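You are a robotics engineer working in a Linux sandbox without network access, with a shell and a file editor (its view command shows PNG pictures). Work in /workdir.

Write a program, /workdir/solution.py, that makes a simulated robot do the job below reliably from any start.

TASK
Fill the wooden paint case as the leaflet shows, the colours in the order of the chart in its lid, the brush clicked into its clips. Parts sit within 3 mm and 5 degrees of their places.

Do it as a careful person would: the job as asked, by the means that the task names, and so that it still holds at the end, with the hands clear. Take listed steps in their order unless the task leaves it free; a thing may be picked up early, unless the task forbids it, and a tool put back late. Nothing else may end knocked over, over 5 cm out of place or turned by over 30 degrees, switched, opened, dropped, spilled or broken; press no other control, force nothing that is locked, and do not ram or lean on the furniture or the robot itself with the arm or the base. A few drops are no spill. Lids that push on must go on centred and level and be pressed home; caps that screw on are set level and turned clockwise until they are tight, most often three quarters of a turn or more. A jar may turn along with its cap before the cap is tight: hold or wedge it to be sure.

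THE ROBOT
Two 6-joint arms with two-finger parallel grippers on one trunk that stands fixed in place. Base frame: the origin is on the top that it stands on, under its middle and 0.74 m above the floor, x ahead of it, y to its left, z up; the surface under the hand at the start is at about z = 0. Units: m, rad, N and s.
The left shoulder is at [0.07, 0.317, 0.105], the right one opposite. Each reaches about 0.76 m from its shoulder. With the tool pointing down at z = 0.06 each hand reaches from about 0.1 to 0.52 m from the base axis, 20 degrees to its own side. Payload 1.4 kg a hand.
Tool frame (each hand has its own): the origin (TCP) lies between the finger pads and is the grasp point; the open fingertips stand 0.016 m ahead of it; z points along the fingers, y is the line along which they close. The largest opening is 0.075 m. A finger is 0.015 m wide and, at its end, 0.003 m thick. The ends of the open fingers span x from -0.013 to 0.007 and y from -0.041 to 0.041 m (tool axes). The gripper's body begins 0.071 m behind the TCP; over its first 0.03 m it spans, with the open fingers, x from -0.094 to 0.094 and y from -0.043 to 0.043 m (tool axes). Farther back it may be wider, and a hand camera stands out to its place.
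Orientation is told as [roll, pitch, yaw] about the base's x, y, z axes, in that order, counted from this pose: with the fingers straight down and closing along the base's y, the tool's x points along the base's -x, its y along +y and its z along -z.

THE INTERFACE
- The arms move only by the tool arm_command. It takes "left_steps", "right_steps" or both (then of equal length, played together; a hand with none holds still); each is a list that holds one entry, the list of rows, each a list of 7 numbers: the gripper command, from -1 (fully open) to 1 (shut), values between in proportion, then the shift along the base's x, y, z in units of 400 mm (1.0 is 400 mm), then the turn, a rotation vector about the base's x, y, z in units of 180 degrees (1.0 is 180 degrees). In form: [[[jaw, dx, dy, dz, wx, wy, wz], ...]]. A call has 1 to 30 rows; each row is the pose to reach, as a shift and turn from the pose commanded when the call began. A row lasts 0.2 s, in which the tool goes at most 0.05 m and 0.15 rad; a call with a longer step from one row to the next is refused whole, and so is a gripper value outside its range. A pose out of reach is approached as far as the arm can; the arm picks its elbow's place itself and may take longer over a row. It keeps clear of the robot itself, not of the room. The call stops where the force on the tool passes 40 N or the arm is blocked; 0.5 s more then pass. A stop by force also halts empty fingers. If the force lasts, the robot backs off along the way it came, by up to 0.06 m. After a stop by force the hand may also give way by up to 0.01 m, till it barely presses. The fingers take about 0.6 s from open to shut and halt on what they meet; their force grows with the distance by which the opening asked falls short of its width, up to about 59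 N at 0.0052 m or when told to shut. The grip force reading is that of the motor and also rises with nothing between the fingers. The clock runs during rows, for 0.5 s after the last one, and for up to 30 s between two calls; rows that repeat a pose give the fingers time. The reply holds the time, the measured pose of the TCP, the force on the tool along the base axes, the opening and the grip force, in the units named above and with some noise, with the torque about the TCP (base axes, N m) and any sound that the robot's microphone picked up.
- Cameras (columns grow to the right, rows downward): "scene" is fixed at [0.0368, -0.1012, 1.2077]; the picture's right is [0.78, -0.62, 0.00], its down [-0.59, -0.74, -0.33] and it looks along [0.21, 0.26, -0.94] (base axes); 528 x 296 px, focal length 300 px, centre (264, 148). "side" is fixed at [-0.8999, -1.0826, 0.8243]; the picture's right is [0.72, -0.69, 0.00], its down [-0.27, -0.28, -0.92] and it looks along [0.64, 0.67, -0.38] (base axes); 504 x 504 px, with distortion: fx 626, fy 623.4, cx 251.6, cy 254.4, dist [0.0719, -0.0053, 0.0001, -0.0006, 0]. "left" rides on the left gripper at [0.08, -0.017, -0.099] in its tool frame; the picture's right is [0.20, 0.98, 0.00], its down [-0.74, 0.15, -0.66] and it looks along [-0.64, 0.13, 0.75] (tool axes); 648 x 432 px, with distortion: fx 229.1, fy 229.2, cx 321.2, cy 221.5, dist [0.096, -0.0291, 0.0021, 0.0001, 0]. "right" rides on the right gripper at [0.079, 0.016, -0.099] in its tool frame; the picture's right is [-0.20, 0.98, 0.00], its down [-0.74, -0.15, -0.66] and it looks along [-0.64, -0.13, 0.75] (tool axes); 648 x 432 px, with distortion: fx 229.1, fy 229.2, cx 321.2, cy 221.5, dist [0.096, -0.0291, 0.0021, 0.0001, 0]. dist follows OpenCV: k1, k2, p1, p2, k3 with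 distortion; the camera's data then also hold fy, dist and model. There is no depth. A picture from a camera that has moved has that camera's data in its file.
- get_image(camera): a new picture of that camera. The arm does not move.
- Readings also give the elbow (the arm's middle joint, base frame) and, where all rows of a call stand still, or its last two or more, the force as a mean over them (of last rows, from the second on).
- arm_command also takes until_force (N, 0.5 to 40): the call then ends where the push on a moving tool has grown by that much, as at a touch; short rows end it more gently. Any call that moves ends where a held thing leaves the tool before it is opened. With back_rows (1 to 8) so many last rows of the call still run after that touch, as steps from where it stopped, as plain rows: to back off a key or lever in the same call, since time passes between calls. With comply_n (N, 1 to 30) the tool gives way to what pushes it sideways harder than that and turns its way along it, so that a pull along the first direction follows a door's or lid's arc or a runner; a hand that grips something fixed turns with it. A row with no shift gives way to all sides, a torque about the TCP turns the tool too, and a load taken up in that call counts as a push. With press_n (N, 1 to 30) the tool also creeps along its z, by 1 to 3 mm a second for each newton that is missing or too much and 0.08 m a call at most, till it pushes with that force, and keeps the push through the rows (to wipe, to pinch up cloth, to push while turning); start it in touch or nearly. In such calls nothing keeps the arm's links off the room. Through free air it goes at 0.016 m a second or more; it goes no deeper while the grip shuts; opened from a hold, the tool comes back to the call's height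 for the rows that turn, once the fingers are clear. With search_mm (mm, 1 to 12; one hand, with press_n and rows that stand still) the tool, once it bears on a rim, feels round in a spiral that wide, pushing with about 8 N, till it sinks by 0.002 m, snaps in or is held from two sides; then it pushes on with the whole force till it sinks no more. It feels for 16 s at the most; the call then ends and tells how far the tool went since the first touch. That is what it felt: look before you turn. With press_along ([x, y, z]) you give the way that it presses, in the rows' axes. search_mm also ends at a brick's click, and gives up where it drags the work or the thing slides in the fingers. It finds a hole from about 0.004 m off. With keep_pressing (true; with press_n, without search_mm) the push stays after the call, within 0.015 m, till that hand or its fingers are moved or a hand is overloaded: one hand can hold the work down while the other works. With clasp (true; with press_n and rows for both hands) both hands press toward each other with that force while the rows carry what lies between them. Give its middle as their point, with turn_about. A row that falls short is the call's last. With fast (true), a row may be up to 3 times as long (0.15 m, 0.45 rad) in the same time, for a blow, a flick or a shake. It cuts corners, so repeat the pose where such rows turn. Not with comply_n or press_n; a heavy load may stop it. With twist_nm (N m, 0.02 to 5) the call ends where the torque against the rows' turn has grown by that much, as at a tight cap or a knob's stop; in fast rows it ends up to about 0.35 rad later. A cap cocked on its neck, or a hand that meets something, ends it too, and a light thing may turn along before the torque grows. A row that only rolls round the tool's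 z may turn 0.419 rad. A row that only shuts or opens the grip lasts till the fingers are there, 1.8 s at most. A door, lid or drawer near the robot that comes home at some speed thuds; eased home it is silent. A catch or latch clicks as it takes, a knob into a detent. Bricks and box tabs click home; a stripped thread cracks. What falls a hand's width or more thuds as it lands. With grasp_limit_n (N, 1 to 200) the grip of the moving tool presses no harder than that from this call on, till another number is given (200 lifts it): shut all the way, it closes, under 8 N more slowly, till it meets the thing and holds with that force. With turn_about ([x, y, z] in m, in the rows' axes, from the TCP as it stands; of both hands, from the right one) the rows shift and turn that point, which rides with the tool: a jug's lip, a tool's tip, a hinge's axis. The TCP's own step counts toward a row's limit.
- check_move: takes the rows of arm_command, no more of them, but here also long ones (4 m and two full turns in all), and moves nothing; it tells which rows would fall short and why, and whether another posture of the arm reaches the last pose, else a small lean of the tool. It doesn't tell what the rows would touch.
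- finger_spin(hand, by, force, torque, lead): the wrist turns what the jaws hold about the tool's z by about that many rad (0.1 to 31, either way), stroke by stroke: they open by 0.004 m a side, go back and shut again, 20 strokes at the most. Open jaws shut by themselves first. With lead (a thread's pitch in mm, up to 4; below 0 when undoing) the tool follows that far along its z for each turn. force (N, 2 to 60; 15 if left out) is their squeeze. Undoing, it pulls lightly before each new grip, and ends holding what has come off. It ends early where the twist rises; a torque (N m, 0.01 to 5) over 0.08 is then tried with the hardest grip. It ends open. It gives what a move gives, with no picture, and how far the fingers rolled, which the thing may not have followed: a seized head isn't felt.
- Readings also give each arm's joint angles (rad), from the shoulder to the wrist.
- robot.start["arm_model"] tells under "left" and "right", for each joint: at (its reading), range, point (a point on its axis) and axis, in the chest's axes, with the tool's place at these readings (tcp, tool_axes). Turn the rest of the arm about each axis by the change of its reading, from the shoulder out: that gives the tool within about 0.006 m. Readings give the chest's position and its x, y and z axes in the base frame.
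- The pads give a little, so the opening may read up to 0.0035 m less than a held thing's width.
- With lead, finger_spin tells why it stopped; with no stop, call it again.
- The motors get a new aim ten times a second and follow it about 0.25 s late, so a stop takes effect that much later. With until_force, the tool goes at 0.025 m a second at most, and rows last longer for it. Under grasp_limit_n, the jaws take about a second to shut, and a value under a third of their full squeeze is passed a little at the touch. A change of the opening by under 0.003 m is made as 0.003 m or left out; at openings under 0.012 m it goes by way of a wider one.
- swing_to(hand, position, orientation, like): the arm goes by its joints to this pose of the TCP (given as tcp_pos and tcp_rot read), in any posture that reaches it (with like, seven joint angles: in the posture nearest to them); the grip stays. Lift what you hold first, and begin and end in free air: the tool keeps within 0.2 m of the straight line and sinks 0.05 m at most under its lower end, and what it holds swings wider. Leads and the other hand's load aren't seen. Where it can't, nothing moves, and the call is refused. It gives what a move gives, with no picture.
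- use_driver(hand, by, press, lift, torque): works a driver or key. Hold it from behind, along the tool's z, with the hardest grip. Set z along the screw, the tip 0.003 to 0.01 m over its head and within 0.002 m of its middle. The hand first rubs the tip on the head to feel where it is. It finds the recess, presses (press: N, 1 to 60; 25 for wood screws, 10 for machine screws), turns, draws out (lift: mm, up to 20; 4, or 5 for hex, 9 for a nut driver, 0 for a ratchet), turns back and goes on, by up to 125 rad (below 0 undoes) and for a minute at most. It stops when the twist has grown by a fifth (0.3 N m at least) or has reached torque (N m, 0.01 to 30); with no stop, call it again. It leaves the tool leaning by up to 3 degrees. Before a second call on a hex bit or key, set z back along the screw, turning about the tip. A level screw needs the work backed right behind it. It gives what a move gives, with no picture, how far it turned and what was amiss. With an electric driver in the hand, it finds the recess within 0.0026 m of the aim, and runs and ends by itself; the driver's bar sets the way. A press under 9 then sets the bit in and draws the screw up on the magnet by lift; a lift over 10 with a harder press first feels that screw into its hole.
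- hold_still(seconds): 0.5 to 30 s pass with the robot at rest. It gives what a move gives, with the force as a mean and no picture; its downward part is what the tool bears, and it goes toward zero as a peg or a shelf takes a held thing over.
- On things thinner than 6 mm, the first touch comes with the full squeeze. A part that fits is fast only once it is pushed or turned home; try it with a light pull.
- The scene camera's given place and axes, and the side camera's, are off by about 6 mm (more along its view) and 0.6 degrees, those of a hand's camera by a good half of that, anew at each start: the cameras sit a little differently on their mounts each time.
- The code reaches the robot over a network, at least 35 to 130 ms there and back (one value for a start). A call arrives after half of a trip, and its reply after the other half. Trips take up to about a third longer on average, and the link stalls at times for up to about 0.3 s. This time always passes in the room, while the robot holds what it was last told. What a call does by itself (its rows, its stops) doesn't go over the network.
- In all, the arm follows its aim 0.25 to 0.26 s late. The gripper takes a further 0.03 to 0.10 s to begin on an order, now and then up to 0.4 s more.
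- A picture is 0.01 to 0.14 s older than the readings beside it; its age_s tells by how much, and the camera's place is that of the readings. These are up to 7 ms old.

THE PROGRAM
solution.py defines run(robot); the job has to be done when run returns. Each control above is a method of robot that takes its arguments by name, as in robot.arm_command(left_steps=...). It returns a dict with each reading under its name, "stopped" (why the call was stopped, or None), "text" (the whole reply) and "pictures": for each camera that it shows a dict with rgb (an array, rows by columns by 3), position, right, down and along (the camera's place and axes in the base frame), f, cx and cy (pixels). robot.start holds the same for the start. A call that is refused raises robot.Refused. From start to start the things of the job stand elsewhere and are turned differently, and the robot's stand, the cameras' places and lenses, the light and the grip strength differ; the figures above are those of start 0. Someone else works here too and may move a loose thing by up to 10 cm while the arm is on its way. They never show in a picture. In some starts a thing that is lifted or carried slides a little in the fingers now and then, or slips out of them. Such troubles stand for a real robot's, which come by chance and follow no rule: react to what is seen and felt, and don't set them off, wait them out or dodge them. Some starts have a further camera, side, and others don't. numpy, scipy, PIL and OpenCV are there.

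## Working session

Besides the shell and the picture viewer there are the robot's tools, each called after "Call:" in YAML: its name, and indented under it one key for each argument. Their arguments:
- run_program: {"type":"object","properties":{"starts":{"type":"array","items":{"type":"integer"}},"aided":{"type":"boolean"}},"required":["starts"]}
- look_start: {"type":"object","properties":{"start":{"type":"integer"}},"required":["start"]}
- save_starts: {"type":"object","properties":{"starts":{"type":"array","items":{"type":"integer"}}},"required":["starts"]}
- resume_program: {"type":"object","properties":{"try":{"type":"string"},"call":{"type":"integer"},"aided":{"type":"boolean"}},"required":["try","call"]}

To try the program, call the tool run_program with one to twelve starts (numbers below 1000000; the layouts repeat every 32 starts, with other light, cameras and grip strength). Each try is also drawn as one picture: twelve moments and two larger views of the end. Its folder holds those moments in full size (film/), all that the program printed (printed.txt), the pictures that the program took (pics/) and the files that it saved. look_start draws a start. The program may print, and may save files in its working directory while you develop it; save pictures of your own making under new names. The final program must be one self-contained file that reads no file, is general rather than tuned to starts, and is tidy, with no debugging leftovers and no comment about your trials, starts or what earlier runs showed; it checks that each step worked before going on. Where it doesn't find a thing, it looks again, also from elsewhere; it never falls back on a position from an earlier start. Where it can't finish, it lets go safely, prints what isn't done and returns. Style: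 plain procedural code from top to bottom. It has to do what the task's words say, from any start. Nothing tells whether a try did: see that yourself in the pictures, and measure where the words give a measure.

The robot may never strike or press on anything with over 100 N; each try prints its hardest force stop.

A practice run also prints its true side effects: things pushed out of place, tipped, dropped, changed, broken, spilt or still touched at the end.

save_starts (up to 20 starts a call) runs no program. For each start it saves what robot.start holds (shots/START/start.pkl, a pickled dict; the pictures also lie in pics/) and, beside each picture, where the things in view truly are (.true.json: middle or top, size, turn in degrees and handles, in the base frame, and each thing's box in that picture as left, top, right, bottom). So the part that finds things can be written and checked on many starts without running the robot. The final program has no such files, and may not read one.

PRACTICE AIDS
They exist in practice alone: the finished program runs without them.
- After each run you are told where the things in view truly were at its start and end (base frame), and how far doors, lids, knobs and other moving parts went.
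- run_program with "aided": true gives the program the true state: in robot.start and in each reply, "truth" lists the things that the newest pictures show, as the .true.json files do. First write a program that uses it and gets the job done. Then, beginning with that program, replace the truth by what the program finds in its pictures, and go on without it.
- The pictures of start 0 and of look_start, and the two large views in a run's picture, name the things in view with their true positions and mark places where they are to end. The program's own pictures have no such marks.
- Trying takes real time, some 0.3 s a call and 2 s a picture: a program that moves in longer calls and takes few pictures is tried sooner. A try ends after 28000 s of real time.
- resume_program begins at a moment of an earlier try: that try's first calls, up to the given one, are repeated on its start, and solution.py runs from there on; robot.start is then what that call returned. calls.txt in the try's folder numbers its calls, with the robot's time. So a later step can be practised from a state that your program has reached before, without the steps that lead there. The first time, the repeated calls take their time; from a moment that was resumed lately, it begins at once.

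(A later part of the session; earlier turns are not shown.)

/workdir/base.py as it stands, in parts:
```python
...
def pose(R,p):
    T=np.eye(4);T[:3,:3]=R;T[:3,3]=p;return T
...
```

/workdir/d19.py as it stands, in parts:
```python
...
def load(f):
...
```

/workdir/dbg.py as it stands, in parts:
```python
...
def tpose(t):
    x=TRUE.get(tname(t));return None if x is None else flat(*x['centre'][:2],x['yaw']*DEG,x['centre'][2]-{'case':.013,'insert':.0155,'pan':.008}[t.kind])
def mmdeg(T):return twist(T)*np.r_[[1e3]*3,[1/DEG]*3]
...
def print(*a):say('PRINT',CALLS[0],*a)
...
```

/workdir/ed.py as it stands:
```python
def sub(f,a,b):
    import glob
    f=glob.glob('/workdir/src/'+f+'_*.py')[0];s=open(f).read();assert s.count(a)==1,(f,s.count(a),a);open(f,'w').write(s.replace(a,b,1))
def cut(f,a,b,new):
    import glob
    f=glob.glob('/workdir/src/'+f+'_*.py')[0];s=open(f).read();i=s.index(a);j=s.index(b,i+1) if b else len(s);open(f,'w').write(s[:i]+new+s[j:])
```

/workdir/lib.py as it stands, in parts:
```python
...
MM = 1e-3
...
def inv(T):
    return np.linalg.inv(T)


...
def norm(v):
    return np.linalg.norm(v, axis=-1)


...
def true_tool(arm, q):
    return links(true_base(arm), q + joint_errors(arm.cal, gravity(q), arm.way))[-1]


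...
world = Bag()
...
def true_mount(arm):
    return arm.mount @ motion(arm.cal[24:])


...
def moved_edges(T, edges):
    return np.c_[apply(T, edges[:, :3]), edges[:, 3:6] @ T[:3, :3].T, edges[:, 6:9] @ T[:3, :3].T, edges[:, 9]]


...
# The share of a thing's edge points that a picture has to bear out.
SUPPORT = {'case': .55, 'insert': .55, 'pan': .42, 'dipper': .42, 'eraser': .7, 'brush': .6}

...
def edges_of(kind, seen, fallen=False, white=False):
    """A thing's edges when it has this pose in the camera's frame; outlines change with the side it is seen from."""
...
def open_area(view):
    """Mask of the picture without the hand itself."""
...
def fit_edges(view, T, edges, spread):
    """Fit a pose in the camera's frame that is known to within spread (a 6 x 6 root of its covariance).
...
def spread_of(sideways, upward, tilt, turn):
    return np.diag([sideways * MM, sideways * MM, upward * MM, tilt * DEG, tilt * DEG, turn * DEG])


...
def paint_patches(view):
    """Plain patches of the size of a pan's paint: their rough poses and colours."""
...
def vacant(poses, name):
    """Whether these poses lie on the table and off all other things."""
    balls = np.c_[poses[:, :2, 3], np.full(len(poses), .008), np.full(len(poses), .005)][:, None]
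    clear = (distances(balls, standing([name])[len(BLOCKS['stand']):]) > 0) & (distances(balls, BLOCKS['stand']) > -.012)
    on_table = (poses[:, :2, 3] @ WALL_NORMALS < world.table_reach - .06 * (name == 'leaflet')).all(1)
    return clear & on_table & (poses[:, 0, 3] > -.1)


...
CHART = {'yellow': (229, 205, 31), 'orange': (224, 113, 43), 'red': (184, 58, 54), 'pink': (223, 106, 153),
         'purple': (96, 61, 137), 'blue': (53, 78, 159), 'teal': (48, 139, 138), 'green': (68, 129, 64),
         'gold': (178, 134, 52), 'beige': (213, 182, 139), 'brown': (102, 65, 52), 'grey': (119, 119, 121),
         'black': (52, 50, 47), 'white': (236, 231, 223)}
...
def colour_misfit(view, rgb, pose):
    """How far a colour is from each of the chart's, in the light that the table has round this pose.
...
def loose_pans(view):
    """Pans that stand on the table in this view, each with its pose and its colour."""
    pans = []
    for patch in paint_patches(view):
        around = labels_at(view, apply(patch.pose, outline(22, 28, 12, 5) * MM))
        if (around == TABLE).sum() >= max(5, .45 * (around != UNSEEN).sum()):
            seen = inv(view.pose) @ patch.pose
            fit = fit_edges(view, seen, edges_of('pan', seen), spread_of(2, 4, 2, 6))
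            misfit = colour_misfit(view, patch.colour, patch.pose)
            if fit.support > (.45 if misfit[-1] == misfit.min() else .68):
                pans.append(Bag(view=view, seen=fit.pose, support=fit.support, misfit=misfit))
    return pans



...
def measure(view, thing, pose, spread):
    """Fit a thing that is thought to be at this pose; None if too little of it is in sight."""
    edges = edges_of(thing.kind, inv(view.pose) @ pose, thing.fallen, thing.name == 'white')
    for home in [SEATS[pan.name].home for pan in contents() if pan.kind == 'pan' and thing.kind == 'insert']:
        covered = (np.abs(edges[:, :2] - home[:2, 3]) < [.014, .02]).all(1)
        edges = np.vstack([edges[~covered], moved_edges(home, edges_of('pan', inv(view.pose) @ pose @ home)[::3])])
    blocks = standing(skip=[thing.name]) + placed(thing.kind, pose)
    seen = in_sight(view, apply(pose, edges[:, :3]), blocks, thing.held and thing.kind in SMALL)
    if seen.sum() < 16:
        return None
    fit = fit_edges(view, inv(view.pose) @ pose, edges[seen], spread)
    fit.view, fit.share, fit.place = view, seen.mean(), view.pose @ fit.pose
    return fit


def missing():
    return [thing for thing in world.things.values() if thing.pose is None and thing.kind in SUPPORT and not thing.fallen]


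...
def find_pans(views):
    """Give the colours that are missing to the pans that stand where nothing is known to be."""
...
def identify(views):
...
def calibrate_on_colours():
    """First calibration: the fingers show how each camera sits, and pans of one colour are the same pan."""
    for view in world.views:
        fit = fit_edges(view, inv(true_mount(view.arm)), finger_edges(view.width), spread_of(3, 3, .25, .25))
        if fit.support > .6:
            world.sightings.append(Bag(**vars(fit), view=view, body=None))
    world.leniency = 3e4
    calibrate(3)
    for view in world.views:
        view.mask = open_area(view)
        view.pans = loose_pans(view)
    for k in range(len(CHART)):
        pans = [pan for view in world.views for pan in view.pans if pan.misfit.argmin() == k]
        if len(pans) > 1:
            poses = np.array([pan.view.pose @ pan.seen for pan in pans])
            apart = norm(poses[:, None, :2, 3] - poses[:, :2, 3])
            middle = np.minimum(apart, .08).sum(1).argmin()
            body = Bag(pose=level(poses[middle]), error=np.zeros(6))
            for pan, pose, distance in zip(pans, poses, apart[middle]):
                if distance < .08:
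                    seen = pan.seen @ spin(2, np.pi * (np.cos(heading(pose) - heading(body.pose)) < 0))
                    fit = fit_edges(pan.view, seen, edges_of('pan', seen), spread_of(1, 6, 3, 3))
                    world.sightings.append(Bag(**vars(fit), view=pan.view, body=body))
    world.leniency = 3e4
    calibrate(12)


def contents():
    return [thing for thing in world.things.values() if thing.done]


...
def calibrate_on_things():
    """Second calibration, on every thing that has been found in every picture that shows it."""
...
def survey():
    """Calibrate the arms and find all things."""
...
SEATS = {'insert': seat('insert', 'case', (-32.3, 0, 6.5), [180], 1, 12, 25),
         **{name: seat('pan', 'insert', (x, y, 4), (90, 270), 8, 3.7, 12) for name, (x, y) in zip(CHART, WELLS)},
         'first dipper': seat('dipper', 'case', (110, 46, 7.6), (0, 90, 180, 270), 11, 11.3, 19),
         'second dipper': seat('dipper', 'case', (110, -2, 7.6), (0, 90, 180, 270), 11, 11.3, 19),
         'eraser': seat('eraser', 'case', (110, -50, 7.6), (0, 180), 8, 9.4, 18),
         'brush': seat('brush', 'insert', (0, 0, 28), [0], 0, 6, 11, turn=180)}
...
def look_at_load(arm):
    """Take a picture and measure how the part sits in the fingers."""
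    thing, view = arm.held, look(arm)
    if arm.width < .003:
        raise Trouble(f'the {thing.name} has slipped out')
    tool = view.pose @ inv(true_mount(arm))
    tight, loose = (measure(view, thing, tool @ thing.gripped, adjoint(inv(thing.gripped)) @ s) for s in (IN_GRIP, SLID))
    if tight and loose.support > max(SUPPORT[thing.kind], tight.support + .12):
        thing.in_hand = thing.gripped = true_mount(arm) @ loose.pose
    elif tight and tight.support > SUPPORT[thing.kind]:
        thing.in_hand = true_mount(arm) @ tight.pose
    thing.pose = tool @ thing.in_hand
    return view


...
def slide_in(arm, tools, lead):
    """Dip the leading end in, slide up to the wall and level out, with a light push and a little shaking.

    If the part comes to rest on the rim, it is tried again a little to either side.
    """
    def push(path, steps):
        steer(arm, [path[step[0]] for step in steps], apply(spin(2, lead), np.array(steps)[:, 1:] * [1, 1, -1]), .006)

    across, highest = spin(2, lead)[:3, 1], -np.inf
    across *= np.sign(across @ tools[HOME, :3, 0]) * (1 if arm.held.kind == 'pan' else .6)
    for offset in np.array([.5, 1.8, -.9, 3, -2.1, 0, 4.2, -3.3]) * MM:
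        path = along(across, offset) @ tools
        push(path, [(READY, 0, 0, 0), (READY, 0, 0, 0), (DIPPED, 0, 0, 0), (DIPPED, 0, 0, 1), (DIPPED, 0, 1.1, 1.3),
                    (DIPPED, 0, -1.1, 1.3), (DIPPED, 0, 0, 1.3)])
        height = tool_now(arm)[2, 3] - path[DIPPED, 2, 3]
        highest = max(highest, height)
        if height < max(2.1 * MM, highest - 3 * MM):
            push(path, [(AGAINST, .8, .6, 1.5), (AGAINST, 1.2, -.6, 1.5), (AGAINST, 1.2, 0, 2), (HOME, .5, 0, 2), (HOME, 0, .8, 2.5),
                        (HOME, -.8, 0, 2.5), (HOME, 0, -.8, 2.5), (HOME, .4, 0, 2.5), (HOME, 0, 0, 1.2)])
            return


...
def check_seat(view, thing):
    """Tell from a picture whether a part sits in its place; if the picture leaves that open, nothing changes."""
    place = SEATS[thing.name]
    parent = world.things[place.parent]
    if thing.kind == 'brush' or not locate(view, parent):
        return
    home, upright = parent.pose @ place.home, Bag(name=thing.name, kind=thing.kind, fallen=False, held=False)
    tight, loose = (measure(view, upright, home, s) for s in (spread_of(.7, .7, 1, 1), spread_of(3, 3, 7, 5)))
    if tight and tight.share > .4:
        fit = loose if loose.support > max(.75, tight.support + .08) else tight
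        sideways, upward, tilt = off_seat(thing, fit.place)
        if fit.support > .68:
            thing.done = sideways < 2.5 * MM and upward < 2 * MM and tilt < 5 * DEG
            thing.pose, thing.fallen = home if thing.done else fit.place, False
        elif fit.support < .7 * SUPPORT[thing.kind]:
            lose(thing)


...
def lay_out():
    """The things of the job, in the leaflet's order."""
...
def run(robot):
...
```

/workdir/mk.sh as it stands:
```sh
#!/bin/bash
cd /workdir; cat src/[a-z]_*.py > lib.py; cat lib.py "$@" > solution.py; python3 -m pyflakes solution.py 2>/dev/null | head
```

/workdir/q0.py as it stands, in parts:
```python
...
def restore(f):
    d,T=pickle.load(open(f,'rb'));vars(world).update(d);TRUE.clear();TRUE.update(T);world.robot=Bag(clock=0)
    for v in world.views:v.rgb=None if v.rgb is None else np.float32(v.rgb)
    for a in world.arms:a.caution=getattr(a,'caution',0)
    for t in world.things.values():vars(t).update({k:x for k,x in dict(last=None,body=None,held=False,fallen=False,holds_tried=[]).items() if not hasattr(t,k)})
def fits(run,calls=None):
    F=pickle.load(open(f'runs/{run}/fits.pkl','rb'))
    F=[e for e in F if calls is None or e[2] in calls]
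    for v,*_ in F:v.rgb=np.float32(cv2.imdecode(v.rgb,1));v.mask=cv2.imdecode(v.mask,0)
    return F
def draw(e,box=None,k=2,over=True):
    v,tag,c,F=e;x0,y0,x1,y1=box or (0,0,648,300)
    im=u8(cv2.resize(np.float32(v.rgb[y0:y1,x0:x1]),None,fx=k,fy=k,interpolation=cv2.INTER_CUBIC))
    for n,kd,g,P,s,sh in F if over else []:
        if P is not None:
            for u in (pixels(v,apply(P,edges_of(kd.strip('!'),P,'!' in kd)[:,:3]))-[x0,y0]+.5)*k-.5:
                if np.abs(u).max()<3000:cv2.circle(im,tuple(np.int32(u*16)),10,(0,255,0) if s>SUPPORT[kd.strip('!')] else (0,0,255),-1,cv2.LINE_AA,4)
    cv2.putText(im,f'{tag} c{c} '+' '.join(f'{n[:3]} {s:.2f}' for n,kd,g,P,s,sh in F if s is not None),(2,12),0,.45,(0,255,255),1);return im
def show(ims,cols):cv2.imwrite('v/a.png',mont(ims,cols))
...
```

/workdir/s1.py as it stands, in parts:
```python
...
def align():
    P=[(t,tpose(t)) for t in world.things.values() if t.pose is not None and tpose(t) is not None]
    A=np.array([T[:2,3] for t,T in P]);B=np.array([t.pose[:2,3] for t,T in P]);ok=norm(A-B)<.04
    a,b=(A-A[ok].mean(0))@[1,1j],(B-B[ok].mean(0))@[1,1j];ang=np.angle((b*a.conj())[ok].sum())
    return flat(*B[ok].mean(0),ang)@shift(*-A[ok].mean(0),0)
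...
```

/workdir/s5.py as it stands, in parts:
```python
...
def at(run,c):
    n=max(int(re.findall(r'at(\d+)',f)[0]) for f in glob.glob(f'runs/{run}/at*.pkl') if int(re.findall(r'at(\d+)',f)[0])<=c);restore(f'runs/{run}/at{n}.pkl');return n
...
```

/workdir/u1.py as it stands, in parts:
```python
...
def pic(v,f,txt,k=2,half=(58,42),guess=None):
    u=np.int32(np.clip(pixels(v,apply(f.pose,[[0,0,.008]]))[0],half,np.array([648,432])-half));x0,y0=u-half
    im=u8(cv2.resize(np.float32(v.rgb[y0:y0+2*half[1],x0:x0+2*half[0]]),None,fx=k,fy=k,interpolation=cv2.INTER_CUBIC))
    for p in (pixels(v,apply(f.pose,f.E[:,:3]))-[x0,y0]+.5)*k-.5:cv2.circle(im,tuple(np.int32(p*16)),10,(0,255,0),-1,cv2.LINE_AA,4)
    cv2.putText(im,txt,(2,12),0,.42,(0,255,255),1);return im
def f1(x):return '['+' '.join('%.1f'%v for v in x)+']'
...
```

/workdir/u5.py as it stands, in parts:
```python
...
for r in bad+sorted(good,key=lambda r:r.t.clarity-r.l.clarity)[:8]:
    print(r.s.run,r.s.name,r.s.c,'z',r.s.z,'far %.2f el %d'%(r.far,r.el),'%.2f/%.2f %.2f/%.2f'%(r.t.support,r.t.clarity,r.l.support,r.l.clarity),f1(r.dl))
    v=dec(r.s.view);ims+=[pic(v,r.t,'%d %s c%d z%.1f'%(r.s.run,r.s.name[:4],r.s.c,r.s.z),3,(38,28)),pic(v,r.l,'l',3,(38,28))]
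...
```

View /workdir/v/a.png

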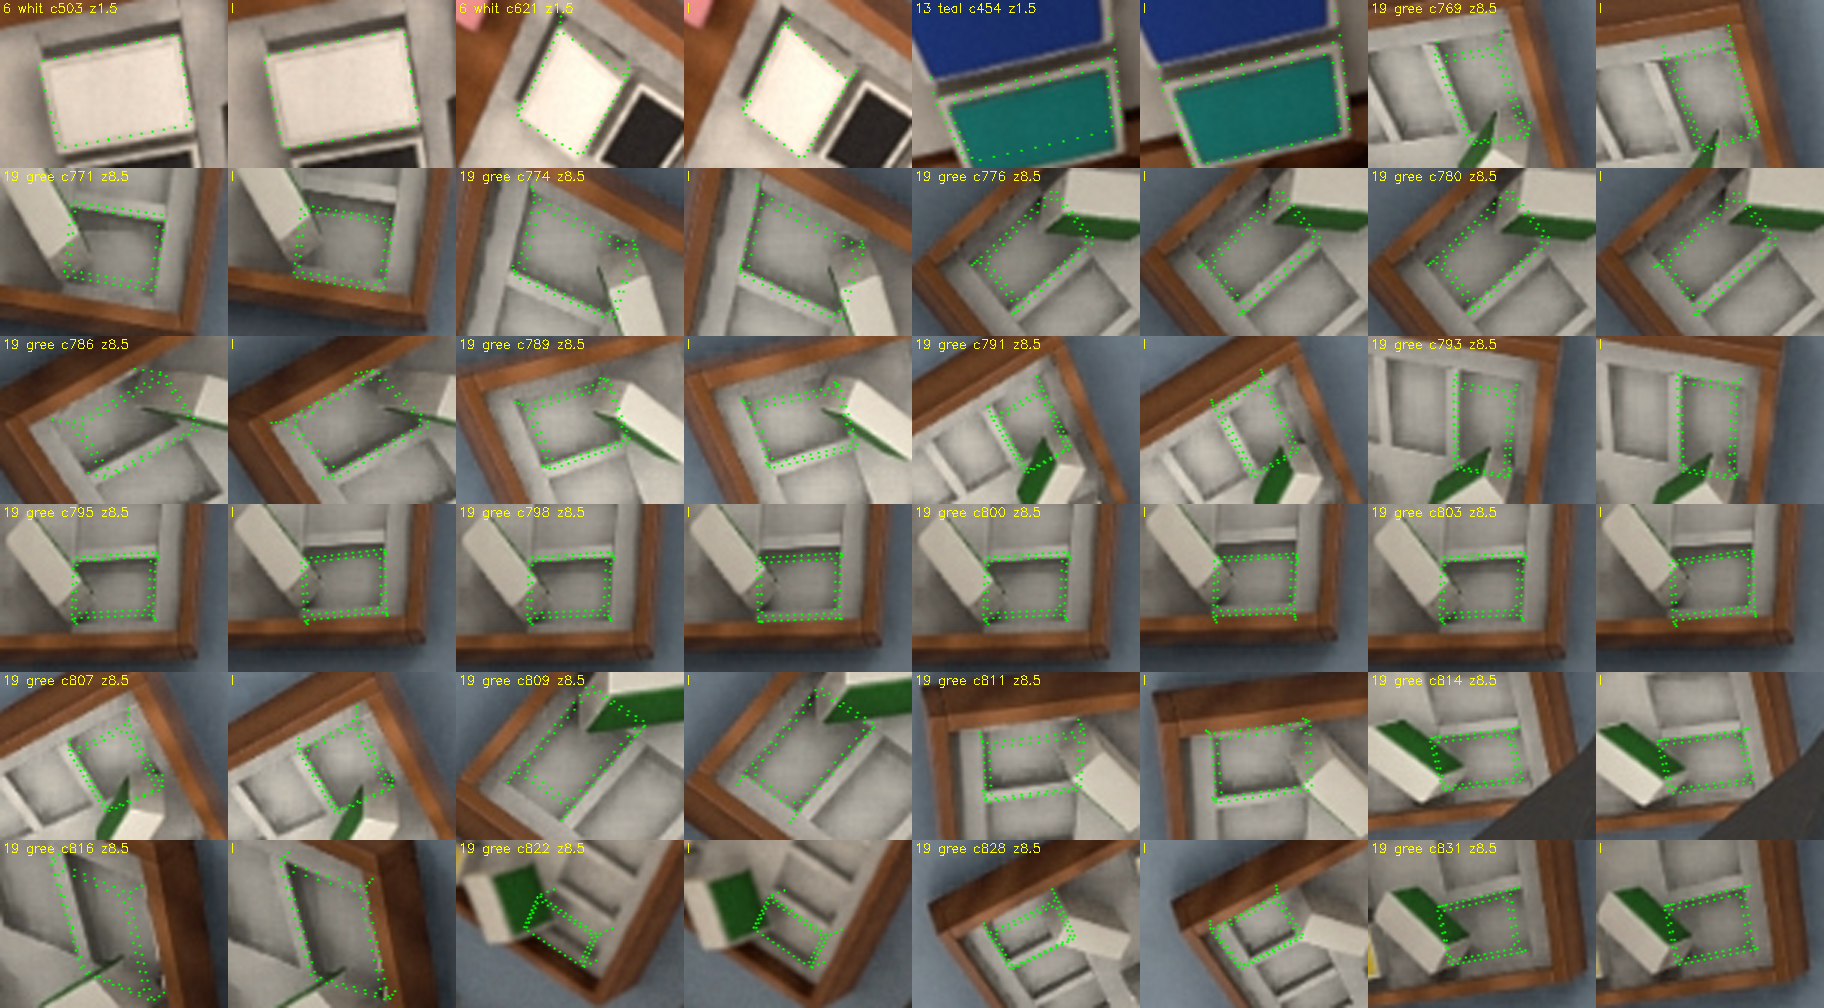

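```bash
cd /workdir && cat > e5.py <<'E'
from ed import *
sub('g','''            fit = fit_edges(view, seen, edges_of('pan', seen), spread_of(2, 4, 2, 6))
            misfit = colour_misfit(view, patch.colour, patch.pose)
            if fit.support > (.45 if misfit[-1] == misfit.min() else .68):
''','''            misfit = colour_misfit(view, patch.colour, patch.pose)
            fit = fit_edges(view, seen, edges_of('pan', seen, white=misfit[-1] == misfit.min()), spread_of(2, 4, 2, 6))
            if fit.support > SUPPORT['pan']:
''')
sub('h',"    for k in range(len(CHART)):\n        pans =","    for k, name in enumerate(CHART):\n        pans =")
sub('h',"edges_of('pan', seen), spread_of(1, 6, 3, 3))","edges_of('pan', seen, white=name == 'white'), spread_of(1, 6, 3, 3))")
sub('h',"""    for home in [SEATS[pan.name].home for pan in contents() if pan.kind == 'pan' and thing.kind == 'insert']:
        covered = (np.abs(edges[:, :2] - home[:2, 3]) < [.014, .02]).all(1)
        edges = np.vstack([edges[~covered], moved_edges(home, edges_of('pan', inv(view.pose) @ pose @ home)[::3])])
""","""    for pan in [pan for pan in contents() if pan.kind == 'pan' and thing.kind == 'insert']:
        home = SEATS[pan.name].home
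        own = edges_of('pan', inv(view.pose) @ pose @ home, white=pan.name == 'white')
        covered = (np.abs(edges[:, :2] - home[:2, 3]) < [.014, .02]).all(1)
        edges = np.vstack([edges[~covered], moved_edges(home, own[own[:, 2] > 14 * MM][::3])])
""")
sub('f',"'pan': .42,","'pan': .65,")
sub('j',"if tight and loose.support > max(SUPPORT[thing.kind], tight.support + .12):","if tight and loose.support > SUPPORT[thing.kind] and loose.clarity > tight.clarity + .1:")
sub('j',"fit = loose if loose.support > max(.75, tight.support + .08) else tight","fit = loose if loose.clarity > max(.7, tight.clarity + .16) else tight")
sub('j',"[.5, 1.8, -.9, 3, -2.1, 0, 4.2, -3.3]","[.2, 1.5, -1.1, 2.7, -2.3, 0, 3.9, -3.5]")
E
python3 e5.py && ./mk.sh && cat s9.py | cut -c1-250
```

```text
from s1 import *
for s in (0,3,4,5,9,13,1,2,6,19,22):
    restore(f'runs/018_start{s}/survey.pkl');G=align()
    for v in world.views:
        v.pans=loose_pans(v)
    for n in CHART:world.things[n].pose=None
    find_pans(world.views)
    print(s,[t.name for t in missing()],[n for n in CHART if world.things[n].pose is not None and tpose(world.things[n]) is not None and norm((world.things[n].pose-G@tpose(world.things[n]))[:2,3])>.008])
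restore(f'runs/018_start9/survey.pkl');G=align();T=G@tpose(world.things['beige']);v=world.views[18]
for p in paint_patches(v):
    if norm((p.pose-T)[:2,3])<.02:
        a=labels_at(v, apply(p.pose, outline(22, 28, 12, 5) * MM));seen=inv(v.pose)@p.pose;print(a,fit_edges(v, seen, edges_of('pan', seen), spread_of(2, 4, 2, 6)).support,colour_misfit(v,p.colour,p.pose),p.colour,tints(sample(v.rgb,project(v,apply(p
restore(f'runs/018_start5/survey.pkl');G=align();T=G@tpose(world.things['brown'])
for v in world.views:
    for p in loose_pans(v):
        if norm((v.pose@p.seen-T)[:2,3])<.03:print((v.pose@p.seen-T)[:3,3]*1e3,p.support,p.misfit)
print((inv(world.things['case'].pose)@T)[:3,3])
```

```bash
cd /workdir && cat s1.py | head -8 | cut -c1-250; cat > u6.py <<'E'
from s1 import *
import sys
def errs():
    G=align();return np.array([norm((t.pose-G@tpose(t))[:2,3])*1e3 for t in world.things.values() if t.kind=='pan' and t.pose is not None and tpose(t) is not None])
for s in sys.argv[1:]:
    restore(f'runs/019_start{s}/survey.pkl');e0=errs();V=world.views;arms=world.arms;lay_out();world.views=V;t0=time.time()
    for a in arms:a.cal=np.zeros(30)
    for v in V:
        v.rgb=np.uint8(v.rgb);v.slip=np.zeros(6);v.pose=true_tool(v.arm,v.q)@true_mount(v.arm);v.mask=open_area(v);vars(v).pop('pans',0)
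    calibrate_on_colours()
    for k in range(2):
        for n in CHART:world.things[n].pose=None
        identify(V);calibrate_on_things()
    e=errs();G=align();P=np.array([(G@tpose(world.things[n]))[:2,3] for n in CHART if tpose(world.things[n]) is not None])
    sup=[(p.support,norm(P-(v.pose@p.seen)[:2,3]).min()<.015) for v in V for p in v.pans]
    print(s,len(V),'old %.1f/%.1f new %.1f/%.1f'%(np.median(e0),e0.max(),np.median(e),e.max()),'missing',[t.name for t in missing()],'true',sum(o for _,o in sup),np.percentile([x for x,o in sup if o],[0,10,50]).round(2),'false',[round(x,2) for x,o in sup if not o][:6],'%ds'%(time.time()-t0),flush=True)
E
(python3 u6.py 0 1 2 3 5 6 & python3 u6.py 7 9 13 19 4 22; wait) 2>&1 | cut -c1-200
```

```text
from q0 import *
def align():
    P=[(t,tpose(t)) for t in world.things.values() if t.pose is not None and tpose(t) is not None]
    A=np.array([T[:2,3] for t,T in P]);B=np.array([t.pose[:2,3] for t,T in P]);ok=norm(A-B)<.04
    a,b=(A-A[ok].mean(0))@[1,1j],(B-B[ok].mean(0))@[1,1j];ang=np.angle((b*a.conj())[ok].sum())
    return flat(*B[ok].mean(0),ang)@shift(*-A[ok].mean(0),0)
if __name__=='__main__':
  ims=[]
7 24 old 0.6/1.4 new 0.7/7.4 missing [] true 59 [0.7 0.8 0.9] false [0.82, 0.98, 0.88, 0.96, 0.98] 15s
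0 26 old 0.5/0.9 new 0.4/1.5 missing ['blue'] true 62 [0.7 0.8 0.9] false [0.78, 0.75, 0.81] 16s
9 21 old 0.6/1.2 new 0.4/0.8 missing [] true 68 [0.7 0.7 0.9] false [0.94] 15s
1 21 old 0.8/1.3 new 1.1/1.7 missing [] true 77 [0.7 0.9 0.9] false [0.98, 0.82, 0.86, 0.98] 14s
13 18 old 0.4/1.1 new 0.5/1.2 missing [] true 78 [0.7 0.8 0.9] false [0.88, 0.86] 13s
2 18 old 0.8/1.6 new 0.8/1.8 missing [] true 58 [0.8 0.9 0.9] false [0.88, 0.8, 0.92, 0.68, 0.84, 0.89] 13s
19 18 old 0.3/1.1 new 0.3/1.1 missing [] true 85 [0.7 0.8 0.9] false [0.91, 0.9, 0.78] 13s
3 25 old 0.9/1.5 new 0.6/1.1 missing [] true 68 [0.7 0.8 0.9] false [0.86, 0.67, 0.86, 0.8] 16s
4 18 old 0.7/3.8 new 0.7/0.9 missing [] true 65 [0.7 0.8 0.9] false [0.68, 0.89, 0.76, 0.7, 0.93, 0.88] 13s
5 19 old 0.4/0.8 new 0.4/0.8 missing [] true 56 [0.8 0.8 0.9] false [0.76, 0.92, 0.87, 0.91] 12s
22 28 old 0.7/1.2 new 0.5/1.0 missing ['pink'] true 78 [0.7 0.8 0.9] false [0.91, 0.88, 0.83, 0.95, 0.67, 0.83] 18s
6 22 old 0.6/1.1 new 0.5/1.7 missing [] true 67 [0.7 0.7 0.9] false [0.8, 0.72] 15s
```

```bash
cd /workdir && cat > u7.py <<'E'
from s1 import *
from u1 import pic,f1
ims=[]
for s,n in((0,'blue'),(22,'pink'),(7,None)):
    restore(f'runs/019_start{s}/survey.pkl');G=align()
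    if n is None:
        for v in world.views:v.pans=loose_pans(v)
        for k in CHART:world.things[k].pose=None
        find_pans(world.views);e={k:norm((world.things[k].pose-G@tpose(world.things[k]))[:2,3]) for k in CHART};n=max(e,key=e.get);print(n,e[n])
    T=G@tpose(world.things[n])
    for v in world.views:
        for p in paint_patches(v):
            if norm((p.pose-T)[:2,3])<.02:
                seen=inv(v.pose)@p.pose;E=edges_of('pan',seen,white=n=='white');f=fit_edges(v,seen,E,spread_of(2,4,2,6));f.E=E
                print(s,n,'%.2f %.2f'%(f.support,f.clarity),f1(mmdeg(inv(T)@v.pose@f.pose)));ims.append(pic(v,f,'%d %s %.2f'%(s,n,f.support),5,(22,18)))
show(ims[:16],8)
E
python3 u7.py
```

```text
0 blue 0.91 0.60 [0.8 -0.6 1.2 0.9 -3.0 0.1]
0 blue 0.85 0.62 [-1.3 -0.2 -0.2 1.5 -0.6 1.4]
orange 0.001742661855377871
7 orange 0.81 0.44 [-0.7 -0.1 -0.6 -0.2 1.4 -0.9]
7 orange 0.99 0.78 [-0.4 -1.7 -1.3 -6.9 -0.2 -0.3]
7 orange 0.71 0.30 [-0.7 0.3 -0.3 0.2 1.2 -2.8]
7 orange 0.90 0.48 [-1.4 -0.2 -1.3 -0.4 1.6 -0.3]
7 orange 0.92 0.73 [-0.8 0.8 -1.2 0.7 -0.6 179.9]
7 orange 1.00 0.92 [1.0 2.3 -3.4 5.7 -3.8 -0.1]
7 orange 0.97 0.73 [-1.3 0.5 -1.1 1.5 -0.3 179.8]
7 orange 0.99 0.86 [-0.3 0.6 0.6 -0.2 -1.4 -0.2]
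```

View /workdir/v/a.png

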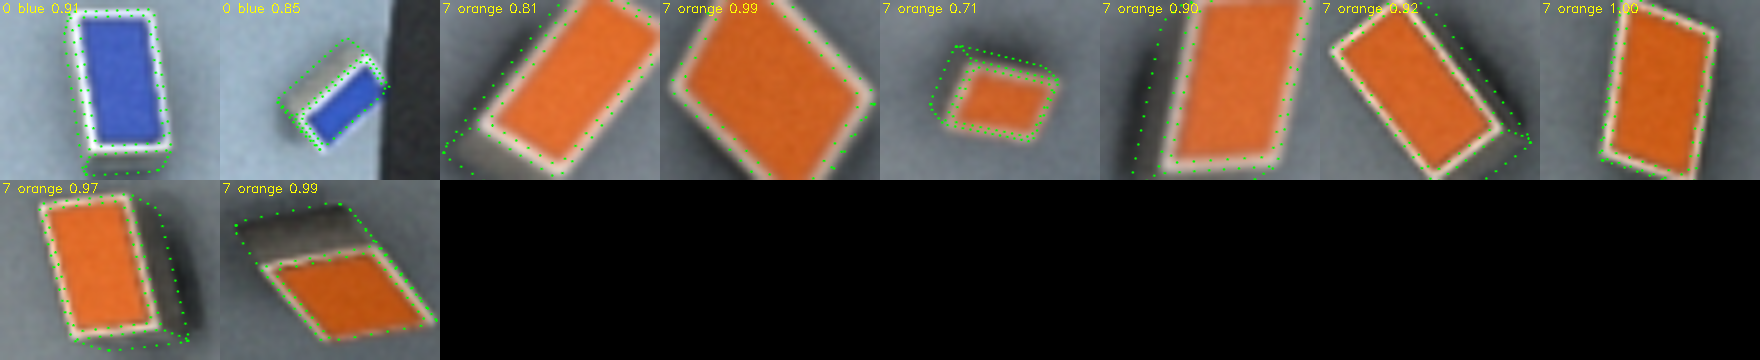

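```bash
cd /workdir && for s in 0 22 7; do grep -m1 missing runs/019_start$s/log.txt; done; cat >> u6.py <<'E'
    for n in CHART:
        t=world.things[n];T=G@tpose(t)
        if t.pose is None or norm((t.pose-T)[:2,3])>.003:
            print('  ',n,None if t.pose is None else mmdeg(inv(T)@t.pose),'vacant',vacant(T[None],n),[(round(p.support,2),mmdeg(inv(T)@v.pose@p.seen)[:3].round(1).tolist(),p.misfit.argmin(),p.misfit.min().round(1)) for v in V for p in v.pans if norm((v.pose@p.seen-T)[:2,3])<.03][:5],len([x for x in world.sightings if x.body is t.body]))
E
(python3 u6.py 0 22 & python3 u6.py 7; wait) 2>&1 | cut -c1-400
```

```text
  views 26 missing [] clock 249.1 calls 78 cpu 33 MB 192
  views 28 missing ['pink'] clock 291.4 calls 86 cpu 39 MB 194
  views 24 missing [] clock 227.2 calls 67 cpu 28 MB 189
7 24 old 0.6/1.4 new 0.7/7.4 missing [] true 59 [0.7 0.8 0.9] false [0.82, 0.98, 0.88, 0.96, 0.98] 16s
   grey [ -1.8  -7.2   0.   -0.    0.  179.3] vacant [ True] [(0.82, [-12.9, -8.4, -9.4], 11, 0.4), (0.81, [-3.6, -7.2, -7.1], 11, 0.3)] 3
0 26 old 0.5/0.9 new 0.4/1.5 missing ['blue'] true 62 [0.7 0.8 0.9] false [0.78, 0.75, 0.81] 16s
   blue None vacant [ True] [(0.94, [-1.4, -5.1, 10.3], 5, 0.7), (0.78, [-15.1, -2.8, 13.8], 5, 1.3)] 26
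22 28 old 0.7/1.2 new 0.5/1.0 missing ['pink'] true 78 [0.7 0.8 0.9] false [0.92, 0.91, 0.83, 0.95, 0.7, 0.8] 9s
   pink None vacant [ True] [] 28
```

```bash
cd /workdir; awk '/^brush call/{f=1} f' runs/019_start1/log.txt | grep -v "seat " | head -42 | cut -c1-150; for s in 0 2 3 5 6 7 9; do echo "-- $s"; awk '/^brush call/{f=1} f' runs/019_start$s/log.txt | grep -E "brush call|CLICK|snap|load" | cut -c1-90 | head -7; done
```

```text
brush call 532 ('left', 0.6, 'w', 8, 'lean', 0, '', '') 0.3s
   c534 loc brush (0.87, 0.64) [0.4 -0.0 0.6 0.0 -0.2 -0.8] 
   c536 loc brush (0.87, 0.6) [-0.4 -0.1 0.6 0.0 -0.3 -0.2] 
   c544 load [0.83, 0.81]  [-1.3 -0.3 -0.8 0.1 2.3 -0.5] w6.7 F [-2.5 -0.3 0.2]
   c546 load [0.85, 0.81]  [-1.0 -0.3 -1.4 0.1 2.9 -0.6] w6.7 F [-1.7 0.8 0.4]
   c546 loc insert (0.96, 0.69) [0.4 1.2 -0.7 0.2 0.0 0.0] rel [0.2 0.0 37.1 0.2 -0.5 0.4]
   c548 load [0.76, 0.76]  [-1.0 -0.4 -1.4 0.1 3.3 -0.6] w6.7 F [-0.6 0.6 0.2]
   c548 loc insert (0.96, 0.65) [0.0 -0.7 0.5 -0.1 -0.1 -0.0] rel [0.1 0.2 10.5 -0.2 -0.5 -0.3]
   c566 CLICK False
   c570 load [0.69, 0.8]  [-0.3 0.4 -3.7 -0.2 5.9 -0.3] w6.9 F [1.1 -0.3 0.2]
   c570 loc insert (0.96, 0.69) [0.8 0.4 -0.3 0.1 -0.1 -0.1] rel [0.2 -0.7 35.9 -0.2 -2.8 -0.4]
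   c572 load [0.67, 0.76]  [-0.1 0.5 -4.1 -0.2 6.0 -0.3] w6.9 F [0.9 -0.3 0.7]
   c572 loc insert (0.95, 0.65) [0.3 -0.1 -0.1 -0.1 0.0 -0.0] rel [0.4 0.0 10.6 0.1 -0.3 0.3]
   c590 CLICK False
   c594 load [0.5, 0.85] SLID [-0.4 0.2 -7.4 -0.5 15.4 -1.6] w6.9 F [1.2 -0.3 0.3]
   c594 loc insert (0.95, 0.68) [0.8 0.4 -0.2 0.1 -0.1 -0.1] rel [0.5 -0.4 37.7 -0.3 -9.5 1.3]
   c598 load [0.71, 0.73]  [0.7 -0.1 -0.7 0.0 -0.2 0.0] w6.9 F [-0.3 0.5 0.3]
   c598 loc insert (0.94, 0.67) [0.3 0.0 -0.1 -0.1 0.1 0.0] rel [1.5 0.4 11.2 -0.1 0.3 -0.1]
   c600 load [0.79, 0.79]  [0.8 -0.1 -0.7 0.1 -0.3 0.0] w6.9 F [-1.0 -0.6 0.1]
   c600 loc insert (0.94, 0.66) [-0.1 0.0 -0.1 -0.0 -0.0 -0.0] rel [-0.2 -0.6 11.2 0.3 -0.0 -0.0]
   c618 CLICK False
   NO WAY IN
PRINT 620 there is nowhere to set the brush down
   NO WAY IN
PRINT 620 there is nowhere to set the brush down
   NO WAY IN
PRINT 620 there is nowhere to set the brush down
   NO WAY IN
PRINT 620 there is nowhere to set the brush down
   NO WAY IN
PRINT 620 there is nowhere to set the brush down
   NO WAY IN
PRINT 620 there is nowhere to set the brush down
   NO WAY IN
PRINT 620 there is nowhere to set the brush down
   NO WAY IN
PRINT 620 there is nowhere to set the brush down
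   c626 loc insert (0.82, 0.93) [-0.5 -0.8 -1.1 0.0 -0.2 -0.3] rel [-0.8 -1.5 12.3 0.3 -0.2 0.3]
   c626 loc insert (0.8, 0.81) [-0.6 1.0 0.1 0.1 0.2 0.0] rel [-1.3 -0.5 12.2 0.4 -0.1 0.3]
   c626 loc insert (0.87, 0.99) [1.3 -1.1 0.9 -0.0 0.3 0.1] rel [0.3 -1.6 11.2 0.4 0.3 0.2]
   LOST red (1.0, 0.48)
   c626 loc insert (0.88, 0.98) [0.0 -0.0 0.1 -0.0 0.1 -0.0] rel [0.3 -1.6 11.1 0.4 0.4 0.2]
-- 0
brush call 763 ('left', 1.3, 'w', 8, 'lean', 8, '', '') 0.4s
   c775 load [1.0, 1.0]  [0.6 0.0 -0.1 -0.0 -0.1 0.1] w6.6 F [-0.8 0.1 -0.5]
   c777 load [0.96, 0.96]  [0.7 0.0 -0.8 -0.0 -0.1 0.1] w6.6 F [-0.6 -0.3 0.6]
   c780 load [0.94, 0.94]  [0.6 0.0 -0.3 -0.0 -0.1 0.2] w6.6 F [0.0 -0.1 -0.2]
   !! 783 None ['heard: snap', 'heard']
   c784 CLICK True
-- 2
brush call 708 ('left', 2.1, 'w', 8, 'lean', 0, '', '') 0.4s
   c718 load [1.0, 1.0]  [1.5 0.4 -1.3 -0.1 1.3 -0.5] w6.6 F [0.2 -0.2 0.5]
   c720 load [1.0, 1.0]  [1.7 0.3 -1.4 -0.1 1.4 -0.5] w6.6 F [0.2 0.9 -0.2]
   c723 load [0.92, 1.0]  [0.9 0.3 -1.0 -0.1 0.6 -0.5] w6.6 F [0.5 -0.1 -0.3]
   c725 load [0.92, 1.0]  [0.6 0.4 -0.5 -0.1 -0.4 -0.4] w6.6 F [-1.0 0.5 -0.1]
   !! 733 None ['heard: snap', 'heard']
   c734 CLICK True
-- 3
brush call 800 ('left', 1.0, 'w', 8, 'lean', -8, '', '') 0.3s
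   c810 load [1.0, 1.0]  [0.5 0.2 -1.0 -0.1 0.3 0.1] w6.8 F [0.1 0.9 -0.8]
   c812 load [0.94, 0.94]  [0.1 0.1 -0.8 -0.0 -0.5 0.2] w6.8 F [-0.2 0.7 0.3]
   c815 load [1.0, 1.0]  [0.1 0.2 -0.6 -0.0 -0.3 0.3] w6.8 F [-0.5 1.0 0.5]
   !! 816 None ['heard: snap', 'heard']
   c817 CLICK True
-- 5
brush call 561 ('left', 0.8, 'w', 8, 'lean', -8, '', '') 0.3s
   c575 load [0.98, 0.98]  [-0.1 -0.1 0.1 0.0 0.1 -0.0] w6.6 F [-0.6 0.0 -0.2]
   c577 load [0.96, 0.96]  [-0.3 -0.0 0.1 -0.0 -0.6 -0.0] w6.6 F [0.8 0.0 -0.6]
   c582 load [0.96, 0.96]  [-0.4 -0.0 0.4 0.0 -0.5 0.1] w6.6 F [-0.3 0.4 0.3]
   !! 585 None ['heard: snap', 'heard']
   c586 CLICK True
-- 6
brush call 585 ('left', 0.8, 'w', 8, 'lean', -8, '', '') 0.5s
   c600 load [0.96, 0.96]  [-0.8 0.1 -0.6 -0.0 0.8 0.0] w6.7 F [-0.4 -0.4 -0.4]
   c602 load [0.94, 0.92]  [-1.1 0.1 -0.1 -0.0 0.1 0.3] w6.7 F [0.3 0.5 -0.8]
   c605 load [1.0, 0.98]  [-1.2 0.1 -0.1 -0.0 -0.1 0.3] w6.7 F [-0.4 -0.3 -1.2]
   !! 608 None ['heard: snap', 'heard']
   c609 CLICK True
-- 7
brush call 677 ('left', 0.6, 'w', 8, 'lean', 0, '', '') 0.4s
   c690 load [1.0, 1.0]  [0.2 0.0 -0.5 -0.0 -0.4 0.0] w6.7 F [1.1 0.1 0.3]
   c692 load [0.96, 0.96]  [0.1 0.0 -0.5 -0.0 -0.9 0.1] w6.7 F [-0.6 0.0 0.3]
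   c694 load [0.92, 0.9]  [0.2 0.0 -0.4 -0.0 -0.6 0.1] w6.7 F [-0.6 0.2 0.1]
   !! 696 None ['heard: snap', 'heard']
   c697 CLICK True
-- 9
brush call 895 ('left', 0.7, 'w', 8, 'lean', -8, '', '') 0.4s
   c906 load [0.98, 0.98]  [-1.2 -0.0 -0.4 -0.0 -0.1 -0.0] w6.6 F [-0.4 0.0 -0.8]
   c908 load [0.98, 0.98]  [-1.4 0.1 -0.4 -0.0 -0.5 -0.0] w6.6 F [0.2 0.2 -0.4]
   c910 load [0.96, 0.96]  [-1.6 0.1 -0.2 -0.0 -0.9 0.1] w6.6 F [0.3 0.2 -0.1]
   c912 load [0.98, 0.96]  [-1.5 0.1 -0.4 -0.0 -0.6 0.0] w6.6 F [-0.8 0.1 -0.8]
   c914 load [0.98, 0.96]  [-1.4 0.0 -0.4 -0.0 -0.5 0.0] w6.6 F [0.7 -0.3 -0.1]
   !! 916 None ['heard: snap', 'heard']
```

```bash
cd /workdir && cat > u8.py <<'E'
from s5 import *
ims=[]
for run,cs in(('019_start1',(536,544,548,600)),('019_start7',(690,694))):
    for e in fits(run,cs):
        ims.append(draw((e[0],run[4:],e[2],[x for x in e[3] if x[0]=='brush'][:1]),(200,60,460,330),2))
show(ims,3)
JL=pickle.load(open('runs/019_start1/joints.pkl','rb'));at('019_start1',548)
P=[(j[0],true_tool(world.arms[0],j[3])[:3,3]*1e3,j[4]) for j in JL if 547<=j[0]<=566]
for c,p,f in P[:14]:print(c,(p-P[0][1]).round(1),np.round(f,0))
E
python3 u8.py
```

```text
547 [0. 0. 0.] [-1.  1.  0.]
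549 [-0.3  0.1 -8.1] [ 1. -0.  5.]
550 [ 0.   1.  -9.1] [ 0. -1. 13.]
551 [ 0.   0.9 -9.3] [-0. -0. 22.]
552 [ -0.2   0.1 -17.1] [ 1. -1. 23.]
553 [ -0.9   0.3 -18.9] [ 0.  0. 26.]
554 [  0.2  -0.1 -12.5] [-1. -1. -1.]
555 [ -1.9   1.6 -15.6] [0. 1. 0.]
556 [ -1.4   2.  -16.5] [-0. -0.  8.]
557 [ -1.6   1.7 -17.1] [-0. -1. 13.]
558 [ -1.9   1.1 -17.7] [ 0.  0. 22.]
559 [ -2.8   1.8 -18.9] [ 0.  1. 26.]
560 [ -0.8   1.2 -12.7] [-0. -0. -0.]
561 [  0.4  -0.3 -16.1] [0. 1. 1.]
```

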